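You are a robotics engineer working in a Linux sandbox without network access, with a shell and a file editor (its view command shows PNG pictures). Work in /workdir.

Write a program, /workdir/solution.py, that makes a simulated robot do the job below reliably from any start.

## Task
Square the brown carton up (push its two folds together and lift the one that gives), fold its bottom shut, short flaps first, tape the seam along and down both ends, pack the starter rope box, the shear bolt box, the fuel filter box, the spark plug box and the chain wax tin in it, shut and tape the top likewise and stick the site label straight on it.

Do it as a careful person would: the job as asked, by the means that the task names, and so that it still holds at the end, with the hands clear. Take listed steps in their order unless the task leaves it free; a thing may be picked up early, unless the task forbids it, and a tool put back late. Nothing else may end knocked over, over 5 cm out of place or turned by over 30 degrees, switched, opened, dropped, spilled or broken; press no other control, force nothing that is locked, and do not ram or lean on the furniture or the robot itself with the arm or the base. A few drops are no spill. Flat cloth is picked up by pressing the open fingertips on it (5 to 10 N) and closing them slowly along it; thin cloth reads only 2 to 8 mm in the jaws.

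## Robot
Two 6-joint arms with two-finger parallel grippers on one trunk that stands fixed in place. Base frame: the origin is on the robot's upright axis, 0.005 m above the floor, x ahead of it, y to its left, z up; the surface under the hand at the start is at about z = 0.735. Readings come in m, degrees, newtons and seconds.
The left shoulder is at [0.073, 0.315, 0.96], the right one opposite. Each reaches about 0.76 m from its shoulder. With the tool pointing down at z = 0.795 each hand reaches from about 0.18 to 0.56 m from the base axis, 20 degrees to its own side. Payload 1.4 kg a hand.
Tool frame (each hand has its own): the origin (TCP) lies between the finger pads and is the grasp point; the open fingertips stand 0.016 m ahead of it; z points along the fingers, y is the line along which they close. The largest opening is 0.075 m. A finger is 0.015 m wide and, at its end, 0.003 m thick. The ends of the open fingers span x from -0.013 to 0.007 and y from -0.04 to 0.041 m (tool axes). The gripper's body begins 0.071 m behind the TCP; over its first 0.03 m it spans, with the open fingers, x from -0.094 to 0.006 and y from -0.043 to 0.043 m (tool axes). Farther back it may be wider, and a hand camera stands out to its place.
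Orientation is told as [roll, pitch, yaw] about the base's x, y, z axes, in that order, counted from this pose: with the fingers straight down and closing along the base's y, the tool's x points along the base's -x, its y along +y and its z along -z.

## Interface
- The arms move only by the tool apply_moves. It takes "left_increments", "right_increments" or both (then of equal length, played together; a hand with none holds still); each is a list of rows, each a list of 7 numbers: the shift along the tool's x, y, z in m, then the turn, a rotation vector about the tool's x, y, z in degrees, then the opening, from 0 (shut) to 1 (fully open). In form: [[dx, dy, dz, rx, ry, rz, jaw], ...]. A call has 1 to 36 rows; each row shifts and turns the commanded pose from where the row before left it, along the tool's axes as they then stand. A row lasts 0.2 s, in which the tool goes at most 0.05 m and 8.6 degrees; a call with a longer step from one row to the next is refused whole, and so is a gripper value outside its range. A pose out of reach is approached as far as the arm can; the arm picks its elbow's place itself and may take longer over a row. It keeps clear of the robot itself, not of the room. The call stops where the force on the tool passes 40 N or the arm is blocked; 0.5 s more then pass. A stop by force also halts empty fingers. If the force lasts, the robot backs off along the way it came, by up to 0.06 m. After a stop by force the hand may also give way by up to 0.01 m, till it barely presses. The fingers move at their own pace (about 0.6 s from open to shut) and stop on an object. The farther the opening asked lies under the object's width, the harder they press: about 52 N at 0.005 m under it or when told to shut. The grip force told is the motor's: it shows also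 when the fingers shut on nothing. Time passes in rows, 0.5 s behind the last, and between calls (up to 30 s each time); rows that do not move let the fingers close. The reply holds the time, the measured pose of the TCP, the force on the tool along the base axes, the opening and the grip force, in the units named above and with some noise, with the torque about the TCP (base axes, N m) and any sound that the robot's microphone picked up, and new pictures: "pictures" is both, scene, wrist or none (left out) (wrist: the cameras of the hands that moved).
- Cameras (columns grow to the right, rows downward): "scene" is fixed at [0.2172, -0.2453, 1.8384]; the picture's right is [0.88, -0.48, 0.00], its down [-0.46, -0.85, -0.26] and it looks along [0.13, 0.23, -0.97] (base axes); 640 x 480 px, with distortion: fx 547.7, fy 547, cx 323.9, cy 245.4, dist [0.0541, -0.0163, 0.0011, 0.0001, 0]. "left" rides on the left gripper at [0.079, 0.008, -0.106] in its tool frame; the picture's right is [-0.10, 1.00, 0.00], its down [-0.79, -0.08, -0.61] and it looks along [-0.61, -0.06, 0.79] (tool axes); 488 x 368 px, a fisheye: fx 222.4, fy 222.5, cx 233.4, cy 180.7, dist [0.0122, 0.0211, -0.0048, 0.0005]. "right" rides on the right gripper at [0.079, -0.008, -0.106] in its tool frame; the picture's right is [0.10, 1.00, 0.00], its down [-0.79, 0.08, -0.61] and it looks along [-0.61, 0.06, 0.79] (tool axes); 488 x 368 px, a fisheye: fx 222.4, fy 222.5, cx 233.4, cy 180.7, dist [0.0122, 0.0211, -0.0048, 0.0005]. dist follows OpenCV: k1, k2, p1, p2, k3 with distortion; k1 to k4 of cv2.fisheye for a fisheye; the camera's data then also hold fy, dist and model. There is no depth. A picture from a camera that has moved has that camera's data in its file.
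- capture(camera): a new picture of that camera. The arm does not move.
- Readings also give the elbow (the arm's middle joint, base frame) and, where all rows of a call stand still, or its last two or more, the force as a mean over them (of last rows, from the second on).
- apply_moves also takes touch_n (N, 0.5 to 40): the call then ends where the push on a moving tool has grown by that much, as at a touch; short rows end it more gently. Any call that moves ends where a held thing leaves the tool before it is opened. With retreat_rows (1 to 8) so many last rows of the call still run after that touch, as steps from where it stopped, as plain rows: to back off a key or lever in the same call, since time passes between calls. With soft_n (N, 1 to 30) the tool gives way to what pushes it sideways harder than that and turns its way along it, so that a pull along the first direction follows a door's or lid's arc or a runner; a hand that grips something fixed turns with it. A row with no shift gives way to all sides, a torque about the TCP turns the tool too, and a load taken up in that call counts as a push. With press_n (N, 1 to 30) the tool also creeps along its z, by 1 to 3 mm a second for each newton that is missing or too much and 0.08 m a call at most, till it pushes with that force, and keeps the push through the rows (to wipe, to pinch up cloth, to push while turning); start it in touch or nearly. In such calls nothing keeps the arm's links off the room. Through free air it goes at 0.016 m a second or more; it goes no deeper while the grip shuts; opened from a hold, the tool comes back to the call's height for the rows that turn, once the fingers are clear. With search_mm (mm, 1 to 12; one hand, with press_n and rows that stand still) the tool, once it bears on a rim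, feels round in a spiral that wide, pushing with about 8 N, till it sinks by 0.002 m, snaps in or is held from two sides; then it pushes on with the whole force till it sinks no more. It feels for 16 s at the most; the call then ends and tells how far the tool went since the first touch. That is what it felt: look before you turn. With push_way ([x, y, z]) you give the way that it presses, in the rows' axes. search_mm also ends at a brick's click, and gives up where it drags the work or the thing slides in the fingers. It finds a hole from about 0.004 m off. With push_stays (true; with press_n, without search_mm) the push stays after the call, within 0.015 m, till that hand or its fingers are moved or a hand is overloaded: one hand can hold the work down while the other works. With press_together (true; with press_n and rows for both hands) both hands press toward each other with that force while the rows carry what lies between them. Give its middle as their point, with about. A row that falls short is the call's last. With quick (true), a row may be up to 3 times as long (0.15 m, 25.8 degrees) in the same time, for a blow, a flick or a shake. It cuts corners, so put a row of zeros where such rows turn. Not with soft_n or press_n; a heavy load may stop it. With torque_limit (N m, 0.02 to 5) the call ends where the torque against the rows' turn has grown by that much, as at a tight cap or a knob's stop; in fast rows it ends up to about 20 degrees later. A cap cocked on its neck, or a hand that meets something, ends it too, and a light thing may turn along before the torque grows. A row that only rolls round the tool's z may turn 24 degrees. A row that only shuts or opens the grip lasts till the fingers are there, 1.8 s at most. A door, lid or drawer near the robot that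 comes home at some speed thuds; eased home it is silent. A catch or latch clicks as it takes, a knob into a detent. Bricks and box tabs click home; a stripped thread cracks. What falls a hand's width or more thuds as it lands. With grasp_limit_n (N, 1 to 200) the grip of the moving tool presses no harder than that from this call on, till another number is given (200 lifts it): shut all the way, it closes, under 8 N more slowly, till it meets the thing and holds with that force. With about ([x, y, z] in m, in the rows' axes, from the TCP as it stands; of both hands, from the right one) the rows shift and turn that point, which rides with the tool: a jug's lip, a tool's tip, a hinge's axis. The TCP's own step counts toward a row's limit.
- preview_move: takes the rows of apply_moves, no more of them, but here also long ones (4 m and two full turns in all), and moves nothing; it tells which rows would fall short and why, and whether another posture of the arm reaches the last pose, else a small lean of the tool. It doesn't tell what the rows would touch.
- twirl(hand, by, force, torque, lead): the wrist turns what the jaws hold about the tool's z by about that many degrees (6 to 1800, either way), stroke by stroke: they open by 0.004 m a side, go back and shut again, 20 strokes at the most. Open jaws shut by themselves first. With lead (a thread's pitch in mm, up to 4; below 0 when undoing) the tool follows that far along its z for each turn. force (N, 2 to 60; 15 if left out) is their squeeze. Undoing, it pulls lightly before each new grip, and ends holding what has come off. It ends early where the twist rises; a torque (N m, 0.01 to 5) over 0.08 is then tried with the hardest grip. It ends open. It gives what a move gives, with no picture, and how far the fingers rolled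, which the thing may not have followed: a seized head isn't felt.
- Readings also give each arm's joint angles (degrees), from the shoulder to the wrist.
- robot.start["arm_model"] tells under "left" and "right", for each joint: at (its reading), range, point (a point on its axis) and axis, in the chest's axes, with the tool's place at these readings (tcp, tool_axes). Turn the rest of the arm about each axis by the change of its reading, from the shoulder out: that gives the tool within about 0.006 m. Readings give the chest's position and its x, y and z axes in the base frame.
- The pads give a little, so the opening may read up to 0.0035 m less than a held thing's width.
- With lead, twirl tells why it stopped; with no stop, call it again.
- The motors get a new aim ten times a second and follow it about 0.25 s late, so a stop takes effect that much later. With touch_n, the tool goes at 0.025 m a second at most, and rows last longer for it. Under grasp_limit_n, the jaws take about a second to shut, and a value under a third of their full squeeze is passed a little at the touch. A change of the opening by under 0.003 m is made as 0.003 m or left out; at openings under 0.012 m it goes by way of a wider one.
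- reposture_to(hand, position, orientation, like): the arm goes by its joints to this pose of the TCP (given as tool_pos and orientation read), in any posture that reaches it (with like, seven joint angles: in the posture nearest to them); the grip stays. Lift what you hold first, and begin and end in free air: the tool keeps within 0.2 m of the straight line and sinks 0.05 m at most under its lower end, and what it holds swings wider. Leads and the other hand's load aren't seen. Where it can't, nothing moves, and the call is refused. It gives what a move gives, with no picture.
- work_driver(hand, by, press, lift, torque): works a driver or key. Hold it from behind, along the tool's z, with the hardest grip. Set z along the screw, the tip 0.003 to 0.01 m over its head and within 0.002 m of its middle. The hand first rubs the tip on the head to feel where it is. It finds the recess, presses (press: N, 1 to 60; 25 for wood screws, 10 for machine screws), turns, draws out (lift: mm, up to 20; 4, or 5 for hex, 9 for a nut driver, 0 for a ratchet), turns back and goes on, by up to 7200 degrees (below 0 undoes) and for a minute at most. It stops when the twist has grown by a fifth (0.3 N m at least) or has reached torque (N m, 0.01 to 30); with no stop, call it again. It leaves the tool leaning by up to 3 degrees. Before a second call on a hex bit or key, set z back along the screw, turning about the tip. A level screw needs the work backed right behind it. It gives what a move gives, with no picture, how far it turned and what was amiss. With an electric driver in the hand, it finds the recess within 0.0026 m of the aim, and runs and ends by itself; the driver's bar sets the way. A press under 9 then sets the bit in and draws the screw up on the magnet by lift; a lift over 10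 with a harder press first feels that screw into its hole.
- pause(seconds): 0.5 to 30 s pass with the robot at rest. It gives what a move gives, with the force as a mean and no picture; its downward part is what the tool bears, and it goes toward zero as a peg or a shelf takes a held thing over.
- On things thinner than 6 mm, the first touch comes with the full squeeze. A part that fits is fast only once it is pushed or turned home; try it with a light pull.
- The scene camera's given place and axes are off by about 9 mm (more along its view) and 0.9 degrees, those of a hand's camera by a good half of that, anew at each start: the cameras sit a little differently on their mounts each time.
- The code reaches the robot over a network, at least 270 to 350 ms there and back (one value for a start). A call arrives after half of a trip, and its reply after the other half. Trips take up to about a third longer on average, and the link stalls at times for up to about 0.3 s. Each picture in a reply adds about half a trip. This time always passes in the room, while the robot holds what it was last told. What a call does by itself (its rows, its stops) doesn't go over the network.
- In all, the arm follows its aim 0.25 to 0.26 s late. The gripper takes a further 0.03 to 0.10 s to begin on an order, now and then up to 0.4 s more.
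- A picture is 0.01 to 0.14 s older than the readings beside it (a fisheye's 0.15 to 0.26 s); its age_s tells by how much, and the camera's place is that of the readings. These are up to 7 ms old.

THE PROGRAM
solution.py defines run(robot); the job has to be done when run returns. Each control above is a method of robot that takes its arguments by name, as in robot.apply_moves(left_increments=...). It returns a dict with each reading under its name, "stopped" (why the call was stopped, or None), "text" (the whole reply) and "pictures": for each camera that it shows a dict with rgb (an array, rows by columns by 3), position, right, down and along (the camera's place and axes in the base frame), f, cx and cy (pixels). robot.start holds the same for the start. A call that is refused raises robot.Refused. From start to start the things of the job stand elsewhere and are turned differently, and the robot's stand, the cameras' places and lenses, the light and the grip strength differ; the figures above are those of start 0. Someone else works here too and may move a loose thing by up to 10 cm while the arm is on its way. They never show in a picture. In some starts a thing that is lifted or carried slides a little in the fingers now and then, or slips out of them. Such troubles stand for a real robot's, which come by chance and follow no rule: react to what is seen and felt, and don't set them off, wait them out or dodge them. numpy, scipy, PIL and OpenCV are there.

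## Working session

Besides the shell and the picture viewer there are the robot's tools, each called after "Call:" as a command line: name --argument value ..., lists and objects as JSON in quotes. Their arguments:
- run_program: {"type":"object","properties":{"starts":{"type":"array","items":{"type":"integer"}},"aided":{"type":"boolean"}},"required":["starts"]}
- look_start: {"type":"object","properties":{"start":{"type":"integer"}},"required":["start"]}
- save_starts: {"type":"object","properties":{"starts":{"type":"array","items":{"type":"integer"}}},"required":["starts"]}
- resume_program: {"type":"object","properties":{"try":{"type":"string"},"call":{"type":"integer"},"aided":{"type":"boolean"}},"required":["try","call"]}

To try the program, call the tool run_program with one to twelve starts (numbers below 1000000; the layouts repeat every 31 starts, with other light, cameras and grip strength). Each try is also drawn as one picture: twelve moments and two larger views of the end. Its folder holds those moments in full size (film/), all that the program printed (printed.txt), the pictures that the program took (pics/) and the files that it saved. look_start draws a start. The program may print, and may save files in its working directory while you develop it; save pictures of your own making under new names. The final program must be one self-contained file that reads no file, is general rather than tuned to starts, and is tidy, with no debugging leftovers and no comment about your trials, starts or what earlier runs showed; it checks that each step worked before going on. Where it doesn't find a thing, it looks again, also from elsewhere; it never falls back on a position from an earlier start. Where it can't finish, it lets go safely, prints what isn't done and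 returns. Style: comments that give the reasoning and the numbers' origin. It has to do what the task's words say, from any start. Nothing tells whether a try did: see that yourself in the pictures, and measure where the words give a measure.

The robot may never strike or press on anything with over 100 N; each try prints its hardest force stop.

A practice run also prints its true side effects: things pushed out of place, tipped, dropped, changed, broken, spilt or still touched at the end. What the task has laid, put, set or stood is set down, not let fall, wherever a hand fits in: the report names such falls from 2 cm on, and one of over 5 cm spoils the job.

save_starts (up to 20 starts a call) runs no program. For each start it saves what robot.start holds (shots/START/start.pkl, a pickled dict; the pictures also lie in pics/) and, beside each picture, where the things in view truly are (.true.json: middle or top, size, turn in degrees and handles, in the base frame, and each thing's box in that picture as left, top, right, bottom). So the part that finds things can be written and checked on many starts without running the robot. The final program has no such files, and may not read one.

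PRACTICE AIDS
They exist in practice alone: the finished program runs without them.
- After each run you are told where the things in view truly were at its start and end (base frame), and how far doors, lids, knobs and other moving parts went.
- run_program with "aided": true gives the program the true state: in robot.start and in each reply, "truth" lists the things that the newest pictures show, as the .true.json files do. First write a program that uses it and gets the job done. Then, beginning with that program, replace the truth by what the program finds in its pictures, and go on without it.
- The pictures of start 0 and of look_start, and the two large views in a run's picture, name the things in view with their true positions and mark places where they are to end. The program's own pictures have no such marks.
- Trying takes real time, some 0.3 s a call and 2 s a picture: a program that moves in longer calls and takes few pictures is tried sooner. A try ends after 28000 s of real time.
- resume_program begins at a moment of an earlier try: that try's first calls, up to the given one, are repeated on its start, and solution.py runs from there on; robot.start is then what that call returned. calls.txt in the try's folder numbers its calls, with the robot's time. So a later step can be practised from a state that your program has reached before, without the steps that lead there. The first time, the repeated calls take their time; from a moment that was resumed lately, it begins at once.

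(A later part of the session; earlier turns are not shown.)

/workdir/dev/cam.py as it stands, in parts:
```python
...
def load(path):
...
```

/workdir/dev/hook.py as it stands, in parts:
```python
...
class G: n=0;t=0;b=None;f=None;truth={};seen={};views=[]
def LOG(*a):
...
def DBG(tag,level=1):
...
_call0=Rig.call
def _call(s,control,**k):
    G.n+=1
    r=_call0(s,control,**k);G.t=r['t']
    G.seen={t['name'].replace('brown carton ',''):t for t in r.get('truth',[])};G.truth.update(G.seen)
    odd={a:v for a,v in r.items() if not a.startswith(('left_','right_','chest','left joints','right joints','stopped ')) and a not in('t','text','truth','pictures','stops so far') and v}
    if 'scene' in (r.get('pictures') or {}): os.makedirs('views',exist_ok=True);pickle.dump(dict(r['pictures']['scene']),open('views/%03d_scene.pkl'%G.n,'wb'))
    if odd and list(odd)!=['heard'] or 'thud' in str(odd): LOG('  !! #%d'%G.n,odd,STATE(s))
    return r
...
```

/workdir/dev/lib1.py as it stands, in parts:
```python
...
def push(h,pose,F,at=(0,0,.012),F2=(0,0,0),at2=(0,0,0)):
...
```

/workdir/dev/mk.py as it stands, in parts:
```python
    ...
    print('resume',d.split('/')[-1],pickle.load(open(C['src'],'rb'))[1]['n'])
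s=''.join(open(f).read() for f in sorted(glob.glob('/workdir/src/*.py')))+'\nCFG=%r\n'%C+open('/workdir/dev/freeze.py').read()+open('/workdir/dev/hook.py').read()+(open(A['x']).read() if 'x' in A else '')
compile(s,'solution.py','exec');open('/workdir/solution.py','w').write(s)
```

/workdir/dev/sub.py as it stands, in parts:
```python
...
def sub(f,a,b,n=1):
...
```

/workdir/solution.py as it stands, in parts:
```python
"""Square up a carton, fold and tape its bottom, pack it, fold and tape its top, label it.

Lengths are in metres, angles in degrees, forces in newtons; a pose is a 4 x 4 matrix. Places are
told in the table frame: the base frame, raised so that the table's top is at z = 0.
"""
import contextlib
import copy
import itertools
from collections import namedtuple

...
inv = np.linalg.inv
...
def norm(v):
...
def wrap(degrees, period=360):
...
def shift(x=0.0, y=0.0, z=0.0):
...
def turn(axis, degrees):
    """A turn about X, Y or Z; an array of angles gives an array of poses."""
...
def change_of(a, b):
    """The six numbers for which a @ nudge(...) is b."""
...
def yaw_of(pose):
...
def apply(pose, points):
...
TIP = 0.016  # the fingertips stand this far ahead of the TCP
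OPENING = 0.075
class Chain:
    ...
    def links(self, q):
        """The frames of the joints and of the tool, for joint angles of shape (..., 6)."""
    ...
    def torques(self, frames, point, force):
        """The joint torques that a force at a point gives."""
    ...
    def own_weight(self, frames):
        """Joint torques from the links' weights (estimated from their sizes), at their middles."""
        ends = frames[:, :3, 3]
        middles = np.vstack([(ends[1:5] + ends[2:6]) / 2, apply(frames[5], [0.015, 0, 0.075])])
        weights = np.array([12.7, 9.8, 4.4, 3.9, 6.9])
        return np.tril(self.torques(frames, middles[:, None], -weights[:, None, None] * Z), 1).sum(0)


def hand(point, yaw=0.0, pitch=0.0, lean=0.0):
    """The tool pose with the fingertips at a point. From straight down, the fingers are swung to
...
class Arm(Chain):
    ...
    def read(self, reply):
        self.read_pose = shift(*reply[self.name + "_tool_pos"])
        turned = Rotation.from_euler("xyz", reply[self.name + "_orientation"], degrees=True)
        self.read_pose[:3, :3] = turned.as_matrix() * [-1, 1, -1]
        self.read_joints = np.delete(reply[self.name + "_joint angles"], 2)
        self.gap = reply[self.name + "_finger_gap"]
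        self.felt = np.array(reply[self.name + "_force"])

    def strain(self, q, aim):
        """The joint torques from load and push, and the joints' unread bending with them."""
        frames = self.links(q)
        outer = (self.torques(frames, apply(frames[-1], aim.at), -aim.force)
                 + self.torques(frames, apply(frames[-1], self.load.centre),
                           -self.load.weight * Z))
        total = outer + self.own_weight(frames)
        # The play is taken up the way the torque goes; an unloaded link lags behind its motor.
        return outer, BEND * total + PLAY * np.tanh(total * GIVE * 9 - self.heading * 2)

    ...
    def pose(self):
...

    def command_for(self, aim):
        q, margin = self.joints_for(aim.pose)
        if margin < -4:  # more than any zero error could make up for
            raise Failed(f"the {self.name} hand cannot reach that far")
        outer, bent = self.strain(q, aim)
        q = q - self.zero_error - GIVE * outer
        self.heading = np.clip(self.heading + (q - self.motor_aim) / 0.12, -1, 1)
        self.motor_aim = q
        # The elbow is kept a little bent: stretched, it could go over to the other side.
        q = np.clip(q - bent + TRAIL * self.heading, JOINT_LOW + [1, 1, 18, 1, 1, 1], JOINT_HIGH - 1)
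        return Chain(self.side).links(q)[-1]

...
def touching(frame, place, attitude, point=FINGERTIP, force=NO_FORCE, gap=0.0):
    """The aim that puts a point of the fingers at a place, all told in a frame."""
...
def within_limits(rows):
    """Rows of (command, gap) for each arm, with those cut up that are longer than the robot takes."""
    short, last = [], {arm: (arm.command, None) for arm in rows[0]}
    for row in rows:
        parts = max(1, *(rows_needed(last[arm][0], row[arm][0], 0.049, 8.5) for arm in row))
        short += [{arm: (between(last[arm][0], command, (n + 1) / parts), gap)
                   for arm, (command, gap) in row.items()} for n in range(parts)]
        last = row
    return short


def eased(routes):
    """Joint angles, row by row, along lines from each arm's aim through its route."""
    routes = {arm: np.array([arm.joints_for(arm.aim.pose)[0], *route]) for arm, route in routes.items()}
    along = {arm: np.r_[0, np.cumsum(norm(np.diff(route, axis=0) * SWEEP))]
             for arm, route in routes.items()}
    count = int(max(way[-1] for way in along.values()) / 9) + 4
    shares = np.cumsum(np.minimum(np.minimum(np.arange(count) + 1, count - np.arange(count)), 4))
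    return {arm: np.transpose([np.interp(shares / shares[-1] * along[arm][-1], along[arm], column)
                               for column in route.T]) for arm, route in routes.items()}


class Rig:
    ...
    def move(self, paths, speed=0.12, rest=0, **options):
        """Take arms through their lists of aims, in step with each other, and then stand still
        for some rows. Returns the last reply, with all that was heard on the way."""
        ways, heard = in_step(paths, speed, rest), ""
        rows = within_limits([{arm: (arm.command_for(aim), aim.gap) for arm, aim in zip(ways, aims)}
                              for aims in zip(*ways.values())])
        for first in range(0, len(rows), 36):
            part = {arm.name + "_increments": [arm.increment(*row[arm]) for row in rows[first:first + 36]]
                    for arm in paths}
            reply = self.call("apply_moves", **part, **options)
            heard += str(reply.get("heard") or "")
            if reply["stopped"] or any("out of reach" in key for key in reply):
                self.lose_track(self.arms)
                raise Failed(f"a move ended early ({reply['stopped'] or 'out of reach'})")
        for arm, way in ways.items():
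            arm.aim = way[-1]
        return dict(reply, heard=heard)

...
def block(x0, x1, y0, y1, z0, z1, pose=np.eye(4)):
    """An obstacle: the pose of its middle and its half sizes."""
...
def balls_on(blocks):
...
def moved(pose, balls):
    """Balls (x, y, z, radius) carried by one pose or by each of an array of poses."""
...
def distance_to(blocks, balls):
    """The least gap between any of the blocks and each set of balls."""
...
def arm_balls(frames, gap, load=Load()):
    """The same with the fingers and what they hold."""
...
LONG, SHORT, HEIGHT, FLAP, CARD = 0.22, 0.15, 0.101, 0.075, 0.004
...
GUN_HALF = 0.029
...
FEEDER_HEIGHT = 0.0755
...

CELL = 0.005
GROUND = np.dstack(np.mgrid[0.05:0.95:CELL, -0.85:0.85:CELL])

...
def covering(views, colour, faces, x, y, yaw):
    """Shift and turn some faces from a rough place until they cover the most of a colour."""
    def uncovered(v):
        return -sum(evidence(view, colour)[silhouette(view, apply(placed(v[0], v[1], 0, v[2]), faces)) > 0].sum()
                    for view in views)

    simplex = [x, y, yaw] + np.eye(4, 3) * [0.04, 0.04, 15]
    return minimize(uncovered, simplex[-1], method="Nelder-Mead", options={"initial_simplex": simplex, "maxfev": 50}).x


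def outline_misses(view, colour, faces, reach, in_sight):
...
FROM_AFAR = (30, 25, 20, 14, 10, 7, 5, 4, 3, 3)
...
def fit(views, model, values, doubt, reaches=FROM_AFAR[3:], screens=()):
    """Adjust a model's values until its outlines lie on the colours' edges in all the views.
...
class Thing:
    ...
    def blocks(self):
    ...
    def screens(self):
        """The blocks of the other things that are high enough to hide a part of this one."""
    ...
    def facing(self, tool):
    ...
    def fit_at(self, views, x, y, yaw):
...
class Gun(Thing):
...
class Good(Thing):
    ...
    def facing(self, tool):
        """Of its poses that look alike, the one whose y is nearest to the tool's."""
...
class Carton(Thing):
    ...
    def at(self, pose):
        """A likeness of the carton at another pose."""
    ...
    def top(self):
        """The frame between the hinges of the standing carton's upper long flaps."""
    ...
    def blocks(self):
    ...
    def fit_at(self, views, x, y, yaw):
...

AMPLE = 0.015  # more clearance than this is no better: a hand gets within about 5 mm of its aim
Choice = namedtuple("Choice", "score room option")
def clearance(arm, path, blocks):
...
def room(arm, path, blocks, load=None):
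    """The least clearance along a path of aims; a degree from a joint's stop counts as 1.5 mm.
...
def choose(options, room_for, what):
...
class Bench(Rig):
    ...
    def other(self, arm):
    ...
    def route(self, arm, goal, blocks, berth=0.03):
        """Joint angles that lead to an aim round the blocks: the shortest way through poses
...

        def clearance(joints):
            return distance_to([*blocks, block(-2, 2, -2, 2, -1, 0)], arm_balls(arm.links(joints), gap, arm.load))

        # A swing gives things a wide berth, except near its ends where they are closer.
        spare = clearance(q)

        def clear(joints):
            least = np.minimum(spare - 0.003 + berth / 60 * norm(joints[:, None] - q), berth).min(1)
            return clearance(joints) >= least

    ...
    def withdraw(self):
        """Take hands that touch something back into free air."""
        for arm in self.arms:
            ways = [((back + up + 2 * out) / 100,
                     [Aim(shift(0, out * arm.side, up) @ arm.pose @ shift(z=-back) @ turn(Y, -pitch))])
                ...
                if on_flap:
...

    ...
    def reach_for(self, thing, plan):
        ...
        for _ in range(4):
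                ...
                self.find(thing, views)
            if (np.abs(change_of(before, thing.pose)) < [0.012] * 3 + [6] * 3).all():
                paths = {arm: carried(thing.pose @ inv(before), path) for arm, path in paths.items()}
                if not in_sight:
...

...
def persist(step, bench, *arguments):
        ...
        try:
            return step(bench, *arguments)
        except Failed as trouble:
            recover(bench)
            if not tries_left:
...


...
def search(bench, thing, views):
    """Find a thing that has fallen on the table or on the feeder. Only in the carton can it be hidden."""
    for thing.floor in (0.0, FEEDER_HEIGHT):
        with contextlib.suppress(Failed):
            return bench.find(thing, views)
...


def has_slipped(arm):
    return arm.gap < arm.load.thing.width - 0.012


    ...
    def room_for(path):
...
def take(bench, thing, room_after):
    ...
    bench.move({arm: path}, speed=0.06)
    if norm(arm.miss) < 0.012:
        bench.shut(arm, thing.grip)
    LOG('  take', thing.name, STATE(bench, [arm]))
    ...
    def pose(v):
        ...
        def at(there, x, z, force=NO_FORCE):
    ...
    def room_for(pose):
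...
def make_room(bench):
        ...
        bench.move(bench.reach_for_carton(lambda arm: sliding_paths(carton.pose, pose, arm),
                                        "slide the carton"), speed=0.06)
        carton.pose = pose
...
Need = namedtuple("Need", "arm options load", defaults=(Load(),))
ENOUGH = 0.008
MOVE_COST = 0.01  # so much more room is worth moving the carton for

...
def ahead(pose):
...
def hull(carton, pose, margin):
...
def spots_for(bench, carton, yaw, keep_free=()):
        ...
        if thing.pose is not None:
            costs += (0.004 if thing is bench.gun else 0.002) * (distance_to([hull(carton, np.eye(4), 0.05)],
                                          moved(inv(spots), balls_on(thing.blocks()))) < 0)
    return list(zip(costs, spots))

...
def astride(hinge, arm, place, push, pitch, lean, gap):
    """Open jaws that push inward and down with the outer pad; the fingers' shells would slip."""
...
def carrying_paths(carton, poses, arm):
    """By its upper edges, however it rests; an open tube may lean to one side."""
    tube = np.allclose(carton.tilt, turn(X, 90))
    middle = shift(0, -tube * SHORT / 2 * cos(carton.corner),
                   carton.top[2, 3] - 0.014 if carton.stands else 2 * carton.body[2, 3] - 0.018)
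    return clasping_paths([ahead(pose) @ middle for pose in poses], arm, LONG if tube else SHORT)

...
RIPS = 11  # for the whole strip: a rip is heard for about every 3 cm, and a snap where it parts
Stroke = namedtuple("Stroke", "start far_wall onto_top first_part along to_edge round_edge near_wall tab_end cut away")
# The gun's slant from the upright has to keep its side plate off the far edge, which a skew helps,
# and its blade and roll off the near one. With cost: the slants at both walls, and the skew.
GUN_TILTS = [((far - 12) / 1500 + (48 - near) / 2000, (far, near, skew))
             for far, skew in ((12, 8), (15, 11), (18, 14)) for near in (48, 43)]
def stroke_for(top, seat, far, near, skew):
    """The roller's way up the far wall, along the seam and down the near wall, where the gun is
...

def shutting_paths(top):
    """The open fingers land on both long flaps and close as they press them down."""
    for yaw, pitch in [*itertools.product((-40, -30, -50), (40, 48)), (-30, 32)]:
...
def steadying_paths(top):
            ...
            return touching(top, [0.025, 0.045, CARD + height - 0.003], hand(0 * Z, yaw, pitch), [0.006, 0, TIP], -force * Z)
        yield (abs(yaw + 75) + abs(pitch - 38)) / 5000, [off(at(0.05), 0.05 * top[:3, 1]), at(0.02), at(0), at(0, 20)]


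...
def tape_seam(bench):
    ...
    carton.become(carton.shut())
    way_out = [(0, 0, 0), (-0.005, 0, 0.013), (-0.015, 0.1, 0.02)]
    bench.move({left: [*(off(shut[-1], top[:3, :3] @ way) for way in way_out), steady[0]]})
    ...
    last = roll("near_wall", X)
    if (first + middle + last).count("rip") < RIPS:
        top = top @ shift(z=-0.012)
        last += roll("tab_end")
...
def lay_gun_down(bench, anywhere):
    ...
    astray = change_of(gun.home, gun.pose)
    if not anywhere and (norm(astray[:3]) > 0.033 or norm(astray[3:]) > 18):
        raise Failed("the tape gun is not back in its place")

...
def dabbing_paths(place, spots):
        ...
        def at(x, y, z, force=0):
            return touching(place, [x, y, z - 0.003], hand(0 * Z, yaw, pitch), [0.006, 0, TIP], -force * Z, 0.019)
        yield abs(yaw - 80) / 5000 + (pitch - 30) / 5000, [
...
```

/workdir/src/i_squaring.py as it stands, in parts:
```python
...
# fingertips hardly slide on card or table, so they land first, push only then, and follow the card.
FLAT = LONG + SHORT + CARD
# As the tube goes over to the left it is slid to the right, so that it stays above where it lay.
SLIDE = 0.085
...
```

```bash
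cd /workdir && cat src/f_things.py
```

```text
# ---------------------------------------------------------------- the things on the table

class Thing:
    """A rigid thing that lies on the table: how it looks, the room it takes, and where it is."""

    outline = 100  # pixels of it that have to show; a shorter piece fits too many other things
    floor = 0.0  # the height of what it lies on

    def __init__(self, name, colour, faces, boxes, yaws, height=0.0, weight=0.0, centre=(0, 0, 0)):
        self.name, self.colour, self.faces, self.boxes = name, colour, faces, boxes
        self.yaws = yaws  # the ways it may lie
        self.height = height  # of its frame over that
        self.weight, self.centre = weight, centre
        self.pose = None  # while it is not found yet, in a hand or packed
        self.home = None  # where it was first taken from
        self.arm = None  # the one on its side of the table
        self.neighbours = []

    def blocks(self):
        return [] if self.pose is None else [block(*box, self.pose) for box in self.boxes]

    def blocks_at_home(self):
        return [] if self.home is None else [block(*box, self.home) for box in self.boxes]

    def screens(self):
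        """The blocks of the other things that are high enough to hide a part of this one."""
        blocks = [each for other in self.neighbours for each in Thing.blocks(other)]
        return [(pose, half) for pose, half in blocks if pose[2, 3] + half[2] > 0.02]

    def facing(self, tool):
        return self.pose

    def as_load(self, tool, pose=None):
        """What a tool will carry that grasps the thing where it lies, or holds it at a pose."""
        seat = inv(tool) @ (self.facing(tool) if pose is None else pose)
        blocks = [block(*box, seat) for box in self.boxes]
        return Load(self, self.weight, apply(seat, self.centre), seat, blocks, balls_on(blocks))

    def fit_at(self, views, x, y, yaw):
        def model(v):
            return {self.colour: apply(placed(v[0], v[1], self.floor + self.height, v[2]), self.faces)}
        return fit(views, model, [x, y, yaw], [0.02, 0.02, 12 if len(self.yaws) > 1 else 1e-3],
                   screens=self.screens())

    def take(self, values):
        self.pose = placed(*values[:2], self.floor + self.height, values[2])

    def accept(self, found):
        """Take a fit's values if it is good; less will do if it only confirms what was believed."""
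        stayed = self.pose is not None and norm(found.values[:2] - self.pose[:2, 3]) < 0.012
        good = found.match > (0.4 if stayed else 0.55) and found.shown > self.outline * (0.7 if stayed else 1)
        if good:
            self.take(found.values)
        return good

    def refit(self, views):
        """Correct the pose by views in which the thing should be about where it was."""
        return self.accept(self.fit_at(views, *self.pose[:2, 3], yaw_of(self.pose)))

    def guesses(self, views, free):
        level = self.floor + self.height + self.faces[..., 2].mean()
        plan = np.where(free, from_above(views, self.colour, level), -1)
        return [place for score, *place in likely_places(plan, self.faces, self.yaws)[:6] if score > 0.15]

    def fits_on(self, views, free):
        return [self.fit_at(views, *guess) for guess in self.guesses(views, free)]

    def best_fit(self, views, free):
        """Look for the thing where it was and on all the free cells of the ground plan."""
        fits = self.fits_on(views, free)
        if self.pose is not None:
            fits.append(self.fit_at(views, *self.pose[:2, 3], yaw_of(self.pose)))
        fits = [found for found in fits
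                if found.shown > 0.7 * self.outline and free[norm(GROUND - found.values[:2]) < 0.03].any()]
        return max(fits, key=self.merit, default=Fit(np.zeros(3), 0, 0, None))

    def merit(self, found):
        return found.match


class Gun(Thing):
    width, grip = 0.022, 200  # of its handle; as hard as the jaws can
    pitches = 34, 28, 20, 10, 0

    def __init__(self):
        super().__init__("tape gun", "gun", np.vstack([GUN_HANDLE, GUN_ROLL]), GUN_BOXES,
                         range(-110, 71, 10), GUN_HALF, 4.3, (0.015, -0.005, 0))

    @staticmethod
    def grasp(pitch=34):
        """Across the handle, just behind the roll. More pitch would put the camera on the handle."""
        return hand([-0.04 - 0.0012 * max(25 - pitch, 0), HANDLE_Y, -0.015], 0, pitch)

    def grasps(self):
        for pitch in self.pitches:
            yield (34 - pitch) / 3000, [Aim(shift(z=height) @ self.pose @ self.grasp(pitch), 0.05)
                                        for height in (0.08, 0)]

    def drawing_paths(self):
        """Taken nearer to the handle's end, it cannot be lifted but drawn along the table."""
        inward = unit((self.arm.shoulder - self.pose)[:3, 3] * [1, 1, 0])
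        for back, pitch, far, way in itertools.product((0.08, 0.11, 0.14), (25, 34, 44), (0.07, 0.04), (0, -40, 40)):
            grasp = self.pose @ hand([-back, HANDLE_Y, -0.01], 0, pitch)
            drawn = shift(*far * apply(turn(Z, way), inward)) @ grasp
            yield (back - far) / 20 + abs(way) / 2e4, [
                Aim(shift(z=0.06) @ grasp, 0.05), Aim(grasp, 0.05), *[Aim(grasp, 0)] * 4, Aim(drawn, 0),
                *[Aim(drawn, 0.05)] * 3, Aim(shift(z=0.06) @ drawn, 0.05)]


class Good(Thing):
    """One of the things to pack; its frame is in the middle of its foot."""

    grip = 12  # newtons; a light box is spoilt by a hard grip
    pitches = -2, -5, 1, 5, 12, -12, 24, 36, 48

    def __init__(self, name, colour, size):
        self.size = length, width, height = size
        self.width, self.round = width, length == width
        box = (-length / 2, length / 2, -width / 2, width / 2, 0, height)
        outline = circle(0, 0, length / 2) if self.round else rectangle(*box[:4])
        super().__init__(name, colour, prism(outline, 0, height), [box],
                         [0] if self.round else range(0, 180, 30), 0.0, 0.7, height / 2 * Z)

    def facing(self, tool):
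        """Of its poses that look alike, the one whose y is nearest to the tool's."""
        off = wrap(yaw_of(tool @ turn(Z, 90)) - 90 - yaw_of(self.pose))
        return self.pose @ turn(Z, off if self.round else 180 * (abs(off) > 90))

    def grasp(self, pitch=-3, lean=0):
        """Across its width, half way down. Held off its middle, it would swivel between the pads."""
        return hand([0.012 * sin(pitch), 0, self.size[2] / 2 + 0.002], 0, pitch, lean)

    def grasps(self):
        outward = np.degrees(np.arctan2(*(self.pose - self.arm.shoulder)[1::-1, 3]))
        yaws = outward + np.arange(-75, 76, 25) if self.round else yaw_of(self.pose) + np.array([0, 180])
        gap = min(self.width + 0.022, OPENING)
        for yaw, pitch, lean in itertools.product(yaws, self.pitches, (0, -8, 8, -16, 16)):
            rise = gap / 2 * abs(sin(lean))  # of one open finger, while the other sinks as much
            pose = placed(*self.pose[:2, 3], self.floor - rise, yaw) @ self.grasp(pitch, lean)
            if 4 * rise < self.size[2] + 0.004:
                yield (abs(pitch) / 6000 + abs(lean) / 2000 + abs(wrap(yaw - outward)) / 1e5,
                       [Aim(shift(z=height) @ pose, gap) for height in (0.06, 0.03, 0)])

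    def drawing_paths(self):
        """Two slanting fingers reach 12 mm down behind its far edge and draw it along."""
        for yaw, pitch, far, aside in itertools.product(range(0, 360, 30 if self.round else 90),
                                                        (30, 40, 46, 51, 56), (0.08, 0.05), (0, 0.25, -0.25)):
            deep, wide = np.roll(self.size[:2], yaw // 90)
            yield pitch / 1e4 + (0.08 - far) / 10 + abs(aside) / 100, [
                touching(self.pose @ turn(Z, yaw), [deep / 2 + out - way, aside * way, self.size[2] + up],
                         hand(0 * Z, 0, pitch), [0.006, 0, TIP - 0.012 / cos(pitch)], gap=wide / 2)
                for out, up, way in ((0.008, 0.05, 0), (0.008, 0, 0), (0, 0, far / 2), (0, 0, far), (0.008, 0.05, far))]


class Carton(Thing):
    """The carton, with its frame on the table under its middle. It changes shape: corner is the
    angle between its walls, flaps how far each is folded in, and tilt how it rests."""

    name, colour, yaws, height, pose, outline = "carton", "card", range(-135, -40, 5), 0.0, None, 450

    def __init__(self):
        self.corner, self.flaps, self.tilt = 2.0, np.zeros(8), turn(X, 90)
        self.taped = False  # whether the flaps at +z are

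    def at(self, pose):
        """A likeness of the carton at another pose."""
        other = copy.copy(self)
        other.pose, other.flaps = pose, self.flaps.copy()
        return other

    def become(self, other):
        vars(self).update(vars(other))

    def shut(self):
        """Its likeness with the upper flaps taped down."""
        other = self.at(self.pose)
        other.corner, other.flaps[:4], other.taped = 90.0, 90, True
        return other

    def tipped(self, goal):
        """Its likeness after a quarter turn away from the robot. When it then stands, its ends are
        renamed so that +z is up."""
        other = self.at(goal)
        other.tilt = (turn(Y, 90) @ inv(ahead(self.pose)) @ self.pose @ self.tilt).round()
        if other.tilt[2, 2] < 0:
            other.tilt, other.flaps = other.tilt @ turn(Y, 180), np.roll(self.flaps, 4)
            other.corner, other.taped = 180 - self.corner, False
        if other.tilt[2, 2] > 0:
            other.pose, other.tilt = goal @ other.tilt, np.eye(4)
        other.yaws = yaw_of(other.pose) + np.arange(-40, 41, 8)
        return other

    @property
    def stands(self):
        return self.tilt[2, 2] > 0.5

    def holds(self, pose):
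        return (np.abs(inv(self.pose) @ pose)[:2, 3] < [LONG / 2, SHORT / 2]).all()

    def shape(self, corner, flaps):
        faces = apply(self.tilt, carton_faces(corner, flaps))
        return faces - faces[..., 2].min() * Z

    @property
    def faces(self):
        return self.shape(self.corner, self.flaps)

    @property
    def boxes(self):
        return [np.c_[self.faces.min((0, 1)), self.faces.max((0, 1))].ravel()]

    @property
    def body(self):
        """The frame in its middle."""
        return resting(self.pose, self.tilt, carton_faces(self.corner, self.flaps))

    @property
    def top(self):
        """The frame between the hinges of the standing carton's upper long flaps."""
        return self.body @ shift(z=HEIGHT / 2)

    def blocks(self):
        if self.pose is None:
            return []
        return [block(-length / 2, length / 2, -CARD, 0, 0, depth, self.body @ pose)
                for pose, length, depth in carton_panels(self.corner, self.flaps)]

    def fit_at(self, views, x, y, yaw):
        def model(v):
            return {"card": apply(placed(v[0], v[1], 0, v[2]),
                                  self.shape(v[3], np.r_[v[4:], self.flaps[4:]]))}
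        return fit(views, model, [x, y, yaw, self.corner, *self.flaps[:4]],
                   [0.03, 0.03, 10, 10 if self.flaps.max() < 80 else 0.5, *np.where(self.taped, 0.01, 2 + self.flaps[:4] / 10)], FROM_AFAR,
                   self.screens())

    def take(self, values):
        super().take(values)
        self.corner, self.flaps[:4] = values[3] if values[3] > AJAR else 2.0, values[4:]
        self.yaws = values[2] + np.arange(-80, 81, 8)

    def merit(self, found):
        """Turned by a quarter it has much the same outline, so less turn counts for more."""
        return found.match - (0 if self.pose is None else abs(wrap(found.values[2] - yaw_of(self.pose))) / 900)

    def fits_on(self, views, free):
        """Once it is no longer flat, the ground plan tells its place only roughly. Until it is
        tipped up, it may have opened by any angle."""
        if self.pose is None:
            return super().fits_on(views, free)
        believed, fits = self.corner, []
        for self.corner in (2, 25, 55, 85) if np.allclose(self.tilt, turn(X, 90)) else [believed]:
            guesses = self.guesses(views, free)[:2] + [(*self.pose[:2, 3], yaw_of(self.pose) + turned) for turned in (-45, 0, 45)]
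            fits += [self.fit_at(views, *covering(views, "card", self.faces, *guess)) for guess in guesses]
        self.corner = believed
        return fits
```

```bash
cd /workdir && grep -nE '^.{121,}$' src/*.py | grep -vE ':\s*(LOG|DBG)\(' | cut -c1-200; echo; grep -cE '^.{111,120}$' src/*.py; python3 -m pyflakes --version; python3 -m pycodestyle --version; python3 -m flake8 --version; python3 --version; cat dev/sub.py
```

```text
src/f_things.py:235:                   [0.03, 0.03, 10, 10 if self.flaps.max() < 80 else 0.5, *np.where(self.taped, 0.01, 2 + self.flaps[:4] / 10)], FROM_AFAR,
src/f_things.py:254:            guesses = self.guesses(views, free)[:2] + [(*self.pose[:2, 3], yaw_of(self.pose) + turned) for turned in (-45, 0, 45)]
src/j_spots.py:150:            astride(frame, arm, np.array([0, width / 2 + CARD + out, up]), (squeeze, -0.1 * squeeze), pitch, lean, OPENING)
src/j_spots.py:190:             for change in [change_of(ahead(carton.pose), ahead(spot))] if norm(change[:2]) < 0.16 and abs(change[5]) < 25]
src/l_taping.py:51:            return touching(top, [-0.062, 0, z + height - 0.003], hand(0 * Z, yaw, pitch), [0.006, 0, TIP], -force * Z, gap)
src/l_taping.py:60:            return touching(top, [0.025, 0.045, CARD + height - 0.003], hand(0 * Z, yaw, pitch), [0.006, 0, TIP], -force * Z)
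src/l_taping.py:126:        return choose(GUN_TILTS, lambda tilt: room(right, sum(stroke_for(ahead(carton.top), right.load.seat, *tilt), []), blocks),
src/n_label.py:12:LABEL_PLACES = [(np.hypot(x, y) / 8, shift(x, 0.03 - y, CARD)) for x in (0, 0.04, -0.04, 0.02, -0.02) for y in (0, 0.03)]

src/a_geometry.py:0
src/b_motion.py:0
src/c_cameras.py:0
src/d_shapes.py:0
src/e_sight.py:2
src/f_things.py:3
src/g_bench.py:4
src/h_carrying.py:2
src/i_squaring.py:3
src/j_spots.py:5
src/k_flaps.py:2
src/l_taping.py:8
src/m_packing.py:4
src/n_label.py:6
src/z_run.py:1
Python 3.13.15
import glob
def sub(f,a,b,n=1):
    f=f if '/' in f or '.' in f else glob.glob('/workdir/src/%s_*.py'%f)[0]
    s=open(f).read(); assert a in s,(f,a); assert n!=1 or s.count(a)==1,('many',f,a); open(f,'w').write(s.replace(a,b))
def cut(f,a,b,new):
    f=glob.glob('/workdir/src/%s_*.py'%f)[0];s=open(f).read();i=s.index(a);j=s.index(b,i+1) if b else len(s);old=s[i:j];open(f,'w').write(s[:i]+new+s[j:]);return old
python3.13: No module named pyflakes
python3.13: No module named pycodestyle
python3.13: No module named flake8
```

```bash
cd /workdir && cat > /tmp/e.py <<'E'
exec(open('/workdir/dev/sub.py').read())
sub('a','''label it.

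Lengths are''','''label it.

The hands' cameras first look all round. That calibrates them and the arms, and outline models of the
things are then fitted to the pictures. Each step picks, from a family of paths for the hands, the one
with the most clearance; if there is none, it moves the carton or puts loose things aside. It looks
again just before it touches anything, checks its result by sight, touch or sound, and if that check
fails is tried anew from what is then seen.

Lengths are''')
sub('a','''        # placeholder''' if 0 else '''        weights = np.array([12.7, 9.8, 4.4, 3.9, 6.9])''','''        weights = np.array([12.7, 9.8, 4.4, 3.9, 6.9])  # from the upper arm to the gripper''')
sub('b','''    """Rows of (command, gap) for each arm, with those cut up that are longer than the robot takes."""''',
'''    """Rows of (command, gap) for each arm, cut up where they pass the robot's 0.05 m or 8.6 degrees."""''')
sub('b','''    """Joint angles, row by row, along lines from each arm's aim through its route."""''',
'''    """Joint angles, row by row, along lines from each arm's aim through its route: 9 degrees a row,
    with four rows to gather speed and as many to lose it, so that no load is shaken loose."""''')
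sub('b','''    def command_for(self, aim):
''','''    def command_for(self, aim):
        """The pose, as the robot reads poses, to which it has to be sent to reach an aim."""
''')
sub('b','''        self.felt = np.array(reply[self.name + "_force"])
''','')
sub('b','''                 + self.torques(frames, apply(frames[-1], self.load.centre),
                           -self.load.weight * Z))''','''                 + self.torques(frames, apply(frames[-1], self.load.centre), -self.load.weight * Z))''')
sub('b','''        for first in range(0, len(rows), 36):
''','''        for first in range(0, len(rows), 36):  # the most that a call takes
''')
sub('e','''CELL = 0.005
''','''# The ground plan on which things are looked for: somewhat more than the arms can reach.
CELL = 0.005
''')
sub('e','''    return minimize(uncovered, simplex[-1], method="Nelder-Mead", options={"initial_simplex": simplex, "maxfev": 50}).x
''','''    return minimize(uncovered, simplex[-1], method="Nelder-Mead",
                    options={"initial_simplex": simplex, "maxfev": 50}).x
''')
sub('f','''    def facing(self, tool):
        return self.pose
''','''    def facing(self, tool):
        """Of its poses that look alike, the one whose y is nearest to the tool's."""
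        return self.pose
''')
sub('f','''        """Of its poses that look alike, the one whose y is nearest to the tool's."""
        off = wrap(yaw_of(tool @ turn(Z, 90)) - 90 - yaw_of(self.pose))
        return self.pose @ turn(Z, off if self.round else 180 * (abs(off) > 90))''',
'''        apart = wrap(yaw_of(tool @ turn(Z, 90)) - 90 - yaw_of(self.pose))
        return self.pose @ turn(Z, apart if self.round else 180 * (abs(apart) > 90))''')
sub('f','''        """Take a fit's values if it is good; less will do if it only confirms what was believed."""''',
'''        """Take a fit's values if most of the outline lies on edges, which does not happen by chance;
        less will do if it only confirms what was believed."""''')
sub('f','''                         range(-110, 71, 10), GUN_HALF, 4.3, (0.015, -0.005, 0))''',
'''                         range(-110, 71, 10), GUN_HALF, weight=4.3, centre=(0.015, -0.005, 0))''')
sub('f','''class Gun(Thing):
''','''class Gun(Thing):
    """The tape gun, which lies with its handle toward the robot."""

''')
sub('f','''range(0, 180, 30), 0.0, 0.7, height / 2 * Z)''','''range(0, 180, 30), weight=0.7, centre=height / 2 * Z)''')
sub('f','''    name, colour, yaws, height, pose, outline = "carton", "card", range(-135, -40, 5), 0.0, None, 450

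    def __init__(self):
''','''    name, colour, height = "carton", "card", 0.0
    outline = 450  # more than one corner of it

    def __init__(self):
        self.pose, self.neighbours = None, []
        self.yaws = range(-135, -40, 5)  # flat, it lies with its folds to the left and right
''')
sub('f','''        return fit(views, model, [x, y, yaw, self.corner, *self.flaps[:4]],
                   [0.03, 0.03, 10, 10 if self.flaps.max() < 80 else 0.5, *np.where(self.taped, 0.01, 2 + self.flaps[:4] / 10)], FROM_AFAR,
                   self.screens())
''','''        # Shut flaps hold the walls square; the farther a flap was bent, the less sure is its angle.
        doubt = [0.03, 0.03, 10, 10 if self.flaps.max() < 80 else 0.5,
                 *np.where(self.taped, 0.01, 2 + self.flaps[:4] / 10)]
        return fit(views, model, [x, y, yaw, self.corner, *self.flaps[:4]], doubt, FROM_AFAR, self.screens())
''')
sub('f','''        believed, fits = self.corner, []
        for self.corner in (2, 25, 55, 85) if np.allclose(self.tilt, turn(X, 90)) else [believed]:
            guesses = self.guesses(views, free)[:2] + [(*self.pose[:2, 3], yaw_of(self.pose) + turned) for turned in (-45, 0, 45)]
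            fits += [self.fit_at(views, *covering(views, "card", self.faces, *guess)) for guess in guesses]
        self.corner = believed
        return fits
''','''        other, fits = self.at(self.pose), []
        on_the_spot = [(*self.pose[:2, 3], yaw_of(self.pose) + turned) for turned in (-45, 0, 45)]
        for corner in (2, 25, 55, 85) if self.is_tube else [self.corner]:
            other.corner = corner
            fits += [other.fit_at(views, *covering(views, "card", other.faces, *guess))
                     for guess in other.guesses(views, free)[:2] + on_the_spot]
        return fits
''')
sub('f','''    def holds(self, pose):
''','''    @property
    def is_tube(self):
        """Whether it still lies on a long wall, as it did when it was flat."""
        return np.allclose(self.tilt, turn(X, 90))

    def holds(self, pose):
''')
sub('j','''    tube = np.allclose(carton.tilt, turn(X, 90))
    middle = shift(0, -tube * SHORT''','''    middle = shift(0, -carton.is_tube * SHORT''')
sub('j','''arm, LONG if tube else SHORT)''','''arm, LONG if carton.is_tube else SHORT)''')
sub('g','''AMPLE = 0.015  # more''','''# Paths, grasps and places are offered as (cost, option) pairs. A cost is a mere preference, told as
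# the clearance in metres that is worth giving up to avoid that option.
AMPLE = 0.015  # more''')
sub('g','''        def clearance(joints):
            return distance_to([*blocks, block(-2, 2, -2, 2, -1, 0)], arm_balls(arm.links(joints), gap, arm.load))

        # A swing gives things a wide berth, except near its ends where they are closer.
        spare = clearance(q)
''','''        def free_space(joints):
            table = block(-2, 2, -2, 2, -1, 0)
            return distance_to([*blocks, table], arm_balls(arm.links(joints), gap, arm.load))

        # A swing gives things a wide berth, except near its ends where they are closer.
        spare = free_space(q)
''')
sub('g','''            return clearance(joints) >= least''','''            return free_space(joints) >= least''')
sub('g','''        """Take hands that touch something back into free air."""''','''        """Take hands that touch something back into free air; off a flap they draw back lengthwise."""''')
sub('g','''            if (np.abs(change_of(before, thing.pose)) < [0.012] * 3 + [6] * 3).all():
''','''            # So small a change stays within the clearance that the paths were chosen for.
            if (np.abs(change_of(before, thing.pose)) < [0.012] * 3 + [6] * 3).all():
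''')
sub('h','''    for thing.floor in (0.0, FEEDER_HEIGHT):
''','''    for floor in (0.0, FEEDER_HEIGHT):
        thing.floor = floor
''')
sub('h','''def has_slipped(arm):
''','''def has_slipped(arm):
    """Whether the jaws have shut far more than the 3.5 mm by which the pads give."""
''')
sub('h','''    if norm(arm.miss) < 0.012:
        bench.shut''','''    if norm(arm.miss) < 0.012:  # else a finger has landed on top
        bench.shut''')
sub('i','''                                        "slide the carton"), speed=0.06)''','''                                          "slide the carton"), speed=0.06)''')
sub('j','''ENOUGH = 0.008
''','''ENOUGH = 0.008  # clearance that covers a hand's usual miss
''')
sub('j','''            costs += (0.004 if thing is bench.gun else 0.002) * (distance_to([hull(carton, np.eye(4), 0.05)],
                                          moved(inv(spots), balls_on(thing.blocks()))) < 0)
''','''            apart = distance_to([hull(carton, np.eye(4), 0.05)], moved(inv(spots), balls_on(thing.blocks())))
            costs += (0.004 if thing is bench.gun else 0.002) * (apart < 0)
''')
sub('j','''            astride(frame, arm, np.array([0, width / 2 + CARD + out, up]), (squeeze, -0.1 * squeeze), pitch, lean, OPENING)
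            for frame''','''            astride(frame, arm, np.array([0, width / 2 + CARD + out, up]), (squeeze, -0.1 * squeeze),
                    pitch, lean, OPENING) for frame''')
sub('j','''             for change in [change_of(ahead(carton.pose), ahead(spot))] if norm(change[:2]) < 0.16 and abs(change[5]) < 25]''',
'''             for change in [change_of(ahead(carton.pose), ahead(spot))]
             if norm(change[:2]) < 0.16 and abs(change[5]) < 25]''')
sub('l','''            return touching(top, [-0.062, 0, z + height - 0.003], hand(0 * Z, yaw, pitch), [0.006, 0, TIP], -force * Z, gap)''',
'''            return pressing(top, [-0.062, 0, z + height], yaw, pitch, force, gap)''')
sub('l','''            return touching(top, [0.025, 0.045, CARD + height - 0.003], hand(0 * Z, yaw, pitch), [0.006, 0, TIP], -force * Z)''',
'''            return pressing(top, [0.025, 0.045, CARD + height], yaw, pitch, force)''')
sub('n','''            return touching(place, [x, y, z - 0.003], hand(0 * Z, yaw, pitch), [0.006, 0, TIP], -force * Z, 0.019)''',
'''            return pressing(place, [x, y, z], yaw, pitch, force, 0.019)''')
sub('l','''def shutting_paths(top):
    """The open fingers land on both long flaps and close as they press them down."""''',
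'''def pressing(frame, place, yaw, pitch, force, gap=0.0):
    """The fingertips' front corners bear down on a place; they aim 3 mm under it, to be sure to touch."""
    return touching(frame, place - 0.003 * Z, hand(0 * Z, yaw, pitch), [0.006, 0, TIP], -force * Z, gap)


def shutting_paths(top):
    """The open fingers land on both long flaps, on the near half of the seam, and close as they press
    them down. The creases take some 10 N; 20 N give the table the grip to stand the gun's push."""''')
sub('l','''        yield (abs(yaw + 75) + abs(pitch - 38)) / 5000, [off(at(0.05), 0.05 * top[:3, 1]), at(0.02), at(0), at(0, 20)]''',
'''        yield (abs(yaw + 75) + abs(pitch - 38)) / 5000, [
            off(at(0.05), 0.05 * top[:3, 1]), at(0.02), at(0), at(0, 20)]''')
sub('l','''        return choose(GUN_TILTS, lambda tilt: room(right, sum(stroke_for(ahead(carton.top), right.load.seat, *tilt), []), blocks),
                      "run the tape gun")
''','''        def room_for(tilt):
            return room(right, sum(stroke_for(ahead(carton.top), right.load.seat, *tilt), []), blocks)
        return choose(GUN_TILTS, room_for, "run the tape gun")
''')
sub('l','''Stroke = namedtuple("Stroke", "start far_wall onto_top first_part along to_edge round_edge near_wall tab_end cut away")''',
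'''Stroke = namedtuple("Stroke",
                    "start far_wall onto_top first_part along to_edge round_edge near_wall tab_end cut away")''')
sub('l','''    way_out = [(0, 0, 0)''','''    # The roller holds the flaps while the left hand gets out of its way and comes down behind it.
    way_out = [(0, 0, 0)''')
sub('l','''    if (first + middle + last).count("rip") < RIPS:
''','''    if (first + middle + last).count("rip") < RIPS:  # the tab is still short
''')
sub('l','''    if not anywhere and (norm(astray[:3]) > 0.033 or norm(astray[3:]) > 18):
''','''    if not anywhere and (norm(astray[:3]) > 0.033 or norm(astray[3:]) > 18):  # well inside 5 cm and 30 degrees
''')
sub('n','''LABEL_PLACES = [(np.hypot(x, y) / 8, shift(x, 0.03 - y, CARD)) for x in (0, 0.04, -0.04, 0.02, -0.02) for y in (0, 0.03)]''',
'''LABEL_PLACES = [(np.hypot(x, y) / 8, shift(x, 0.03 - y, CARD))
                for x in (0, 0.04, -0.04, 0.02, -0.02) for y in (0, 0.03)]''')
sub('z','''        except Failed as trouble:
            print(f"Giving''','''        except Exception as trouble:  # whatever it is, the hands must not be left holding things
            print(f"Giving''')
sub('/workdir/dev/hook.py','''    r=_call0(s,control,**k);G.t=r['t']
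''','''    r=_call0(s,control,**k);G.t=r['t']
    for a in s.arms: a.felt=np.array(r[a.name+'_force'])
''')
E
python3 /tmp/e.py; cat > dev/final.py <<'E'
# final.py [out] -> the tidy program
import sys,glob,re,ast,collections
s=''.join(open(f).read() for f in sorted(glob.glob('/workdir/src/*.py')))
s=''.join(l for l in s.splitlines(True) if not re.match(r'\s*(LOG|DBG)\(',l))
t=ast.parse(s)
for w in ('LOG','DBG','STATE','TRUE','G\\.','INSIDE','CFG','open\\(','pickle'): 
    if re.search(r'\b'+w,s): print('left over',w)
names=collections.Counter(n.id if isinstance(n,ast.Name) else n.attr for n in ast.walk(t) if isinstance(n,(ast.Name,ast.Attribute)) and isinstance(n.ctx,ast.Load))
for n in ast.walk(t):
    if isinstance(n,(ast.FunctionDef,ast.ClassDef)) and not names[n.name] and n.name not in('run','__init__'): print('unused def',n.name)
    if isinstance(n,ast.Attribute) and isinstance(n.ctx,ast.Store) and not names[n.attr]: print('unused attr',n.attr)
    if isinstance(n,ast.Name) and isinstance(n.ctx,ast.Store) and not names[n.id] and n.id!='_': print('unused name',n.id)
    if isinstance(n,ast.alias) and not names[n.asname or n.name]: print('unused import',n.name)
    if isinstance(n,ast.FunctionDef):
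        used={m.id for m in ast.walk(n) if isinstance(m,ast.Name) and isinstance(m.ctx,ast.Load)}
        for m in ast.walk(n):
            if isinstance(m,ast.Name) and isinstance(m.ctx,ast.Store) and m.id not in used|{'_'}: print('unused local',n.name,m.id)
        for a in n.args.args:
            if a.arg not in used|{'self'}: print('unused arg',n.name,a.arg)
import builtins
defined={n.id for n in ast.walk(t) if isinstance(n,ast.Name) and isinstance(n.ctx,ast.Store)}|{n.name for n in ast.walk(t) if isinstance(n,(ast.FunctionDef,ast.ClassDef,ast.ExceptHandler))}|{n.arg for n in ast.walk(t) if isinstance(n,ast.arg)}|{n.asname or n.name for n in ast.walk(t) if isinstance(n,ast.alias)}|set(dir(builtins))
print('undefined',{n.id for n in ast.walk(t) if isinstance(n,ast.Name)}-defined)
print(len(s.splitlines()),'lines; long:',[i+1 for i,l in enumerate(s.splitlines()) if len(l)>120 or l!=l.rstrip()])
open(sys.argv[1] if len(sys.argv)>1 else '/workdir/solution.py','w').write(s)
E
python3 dev/final.py /tmp/final.py; cat dev/dall.sh; grep -c felt dev/hook.py
```

```text
unused arg facing tool
unused name FLAT
undefined set()
2802 lines; long: []
# dry-run benches (args; default all) in 2 processes -> /tmp/dry/N.txt
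mkdir -p /tmp/dry; export OMP_NUM_THREADS=1 OPENBLAS_NUM_THREADS=1
echo ${@:-$(seq 0 30)} | tr ' ' '\n' | xargs -P 2 -I{} sh -c 'python3 /workdir/dev/dry.py {} > /tmp/dry/{}.txt 2>&1'
for n in ${@:-$(seq 0 30)}; do echo "$n: $(grep -E 'park|regrasp|draw' /tmp/dry/$n.txt | awk '{printf "%s:%s ",substr($1,1,1),$3}') $(grep -c apart /tmp/dry/$n.txt | sed 's/^0$//') $(grep -o 'calls.*' /tmp/dry/$n.txt) $(grep -oE '[0-9]+:[2-9][0-9]s|[0-9]+:[0-9]{3}s' /tmp/dry/$n.txt | tr '\n' ' ') $(grep -E 'FAIL|Error' /tmp/dry/$n.txt | cut -c1-170)"; done
2
```

```bash
cd /workdir && cat > /tmp/e.py <<'E'
exec(open('/workdir/dev/sub.py').read())
sub('i','''FLAT = LONG + SHORT + CARD
''','')
E
python3 /tmp/e.py; python3 dev/final.py /tmp/final.py; wc /tmp/final.py; sh dev/dall.sh 7 12; python3 dev/mk.py dbg=0
```

```text
unused arg facing tool
undefined set()
2801 lines; long: []
  2801  18124 140225 /tmp/final.py
7: p:filter   calls 236 secs 865  
12: p:filter   calls 237 secs 871  
```

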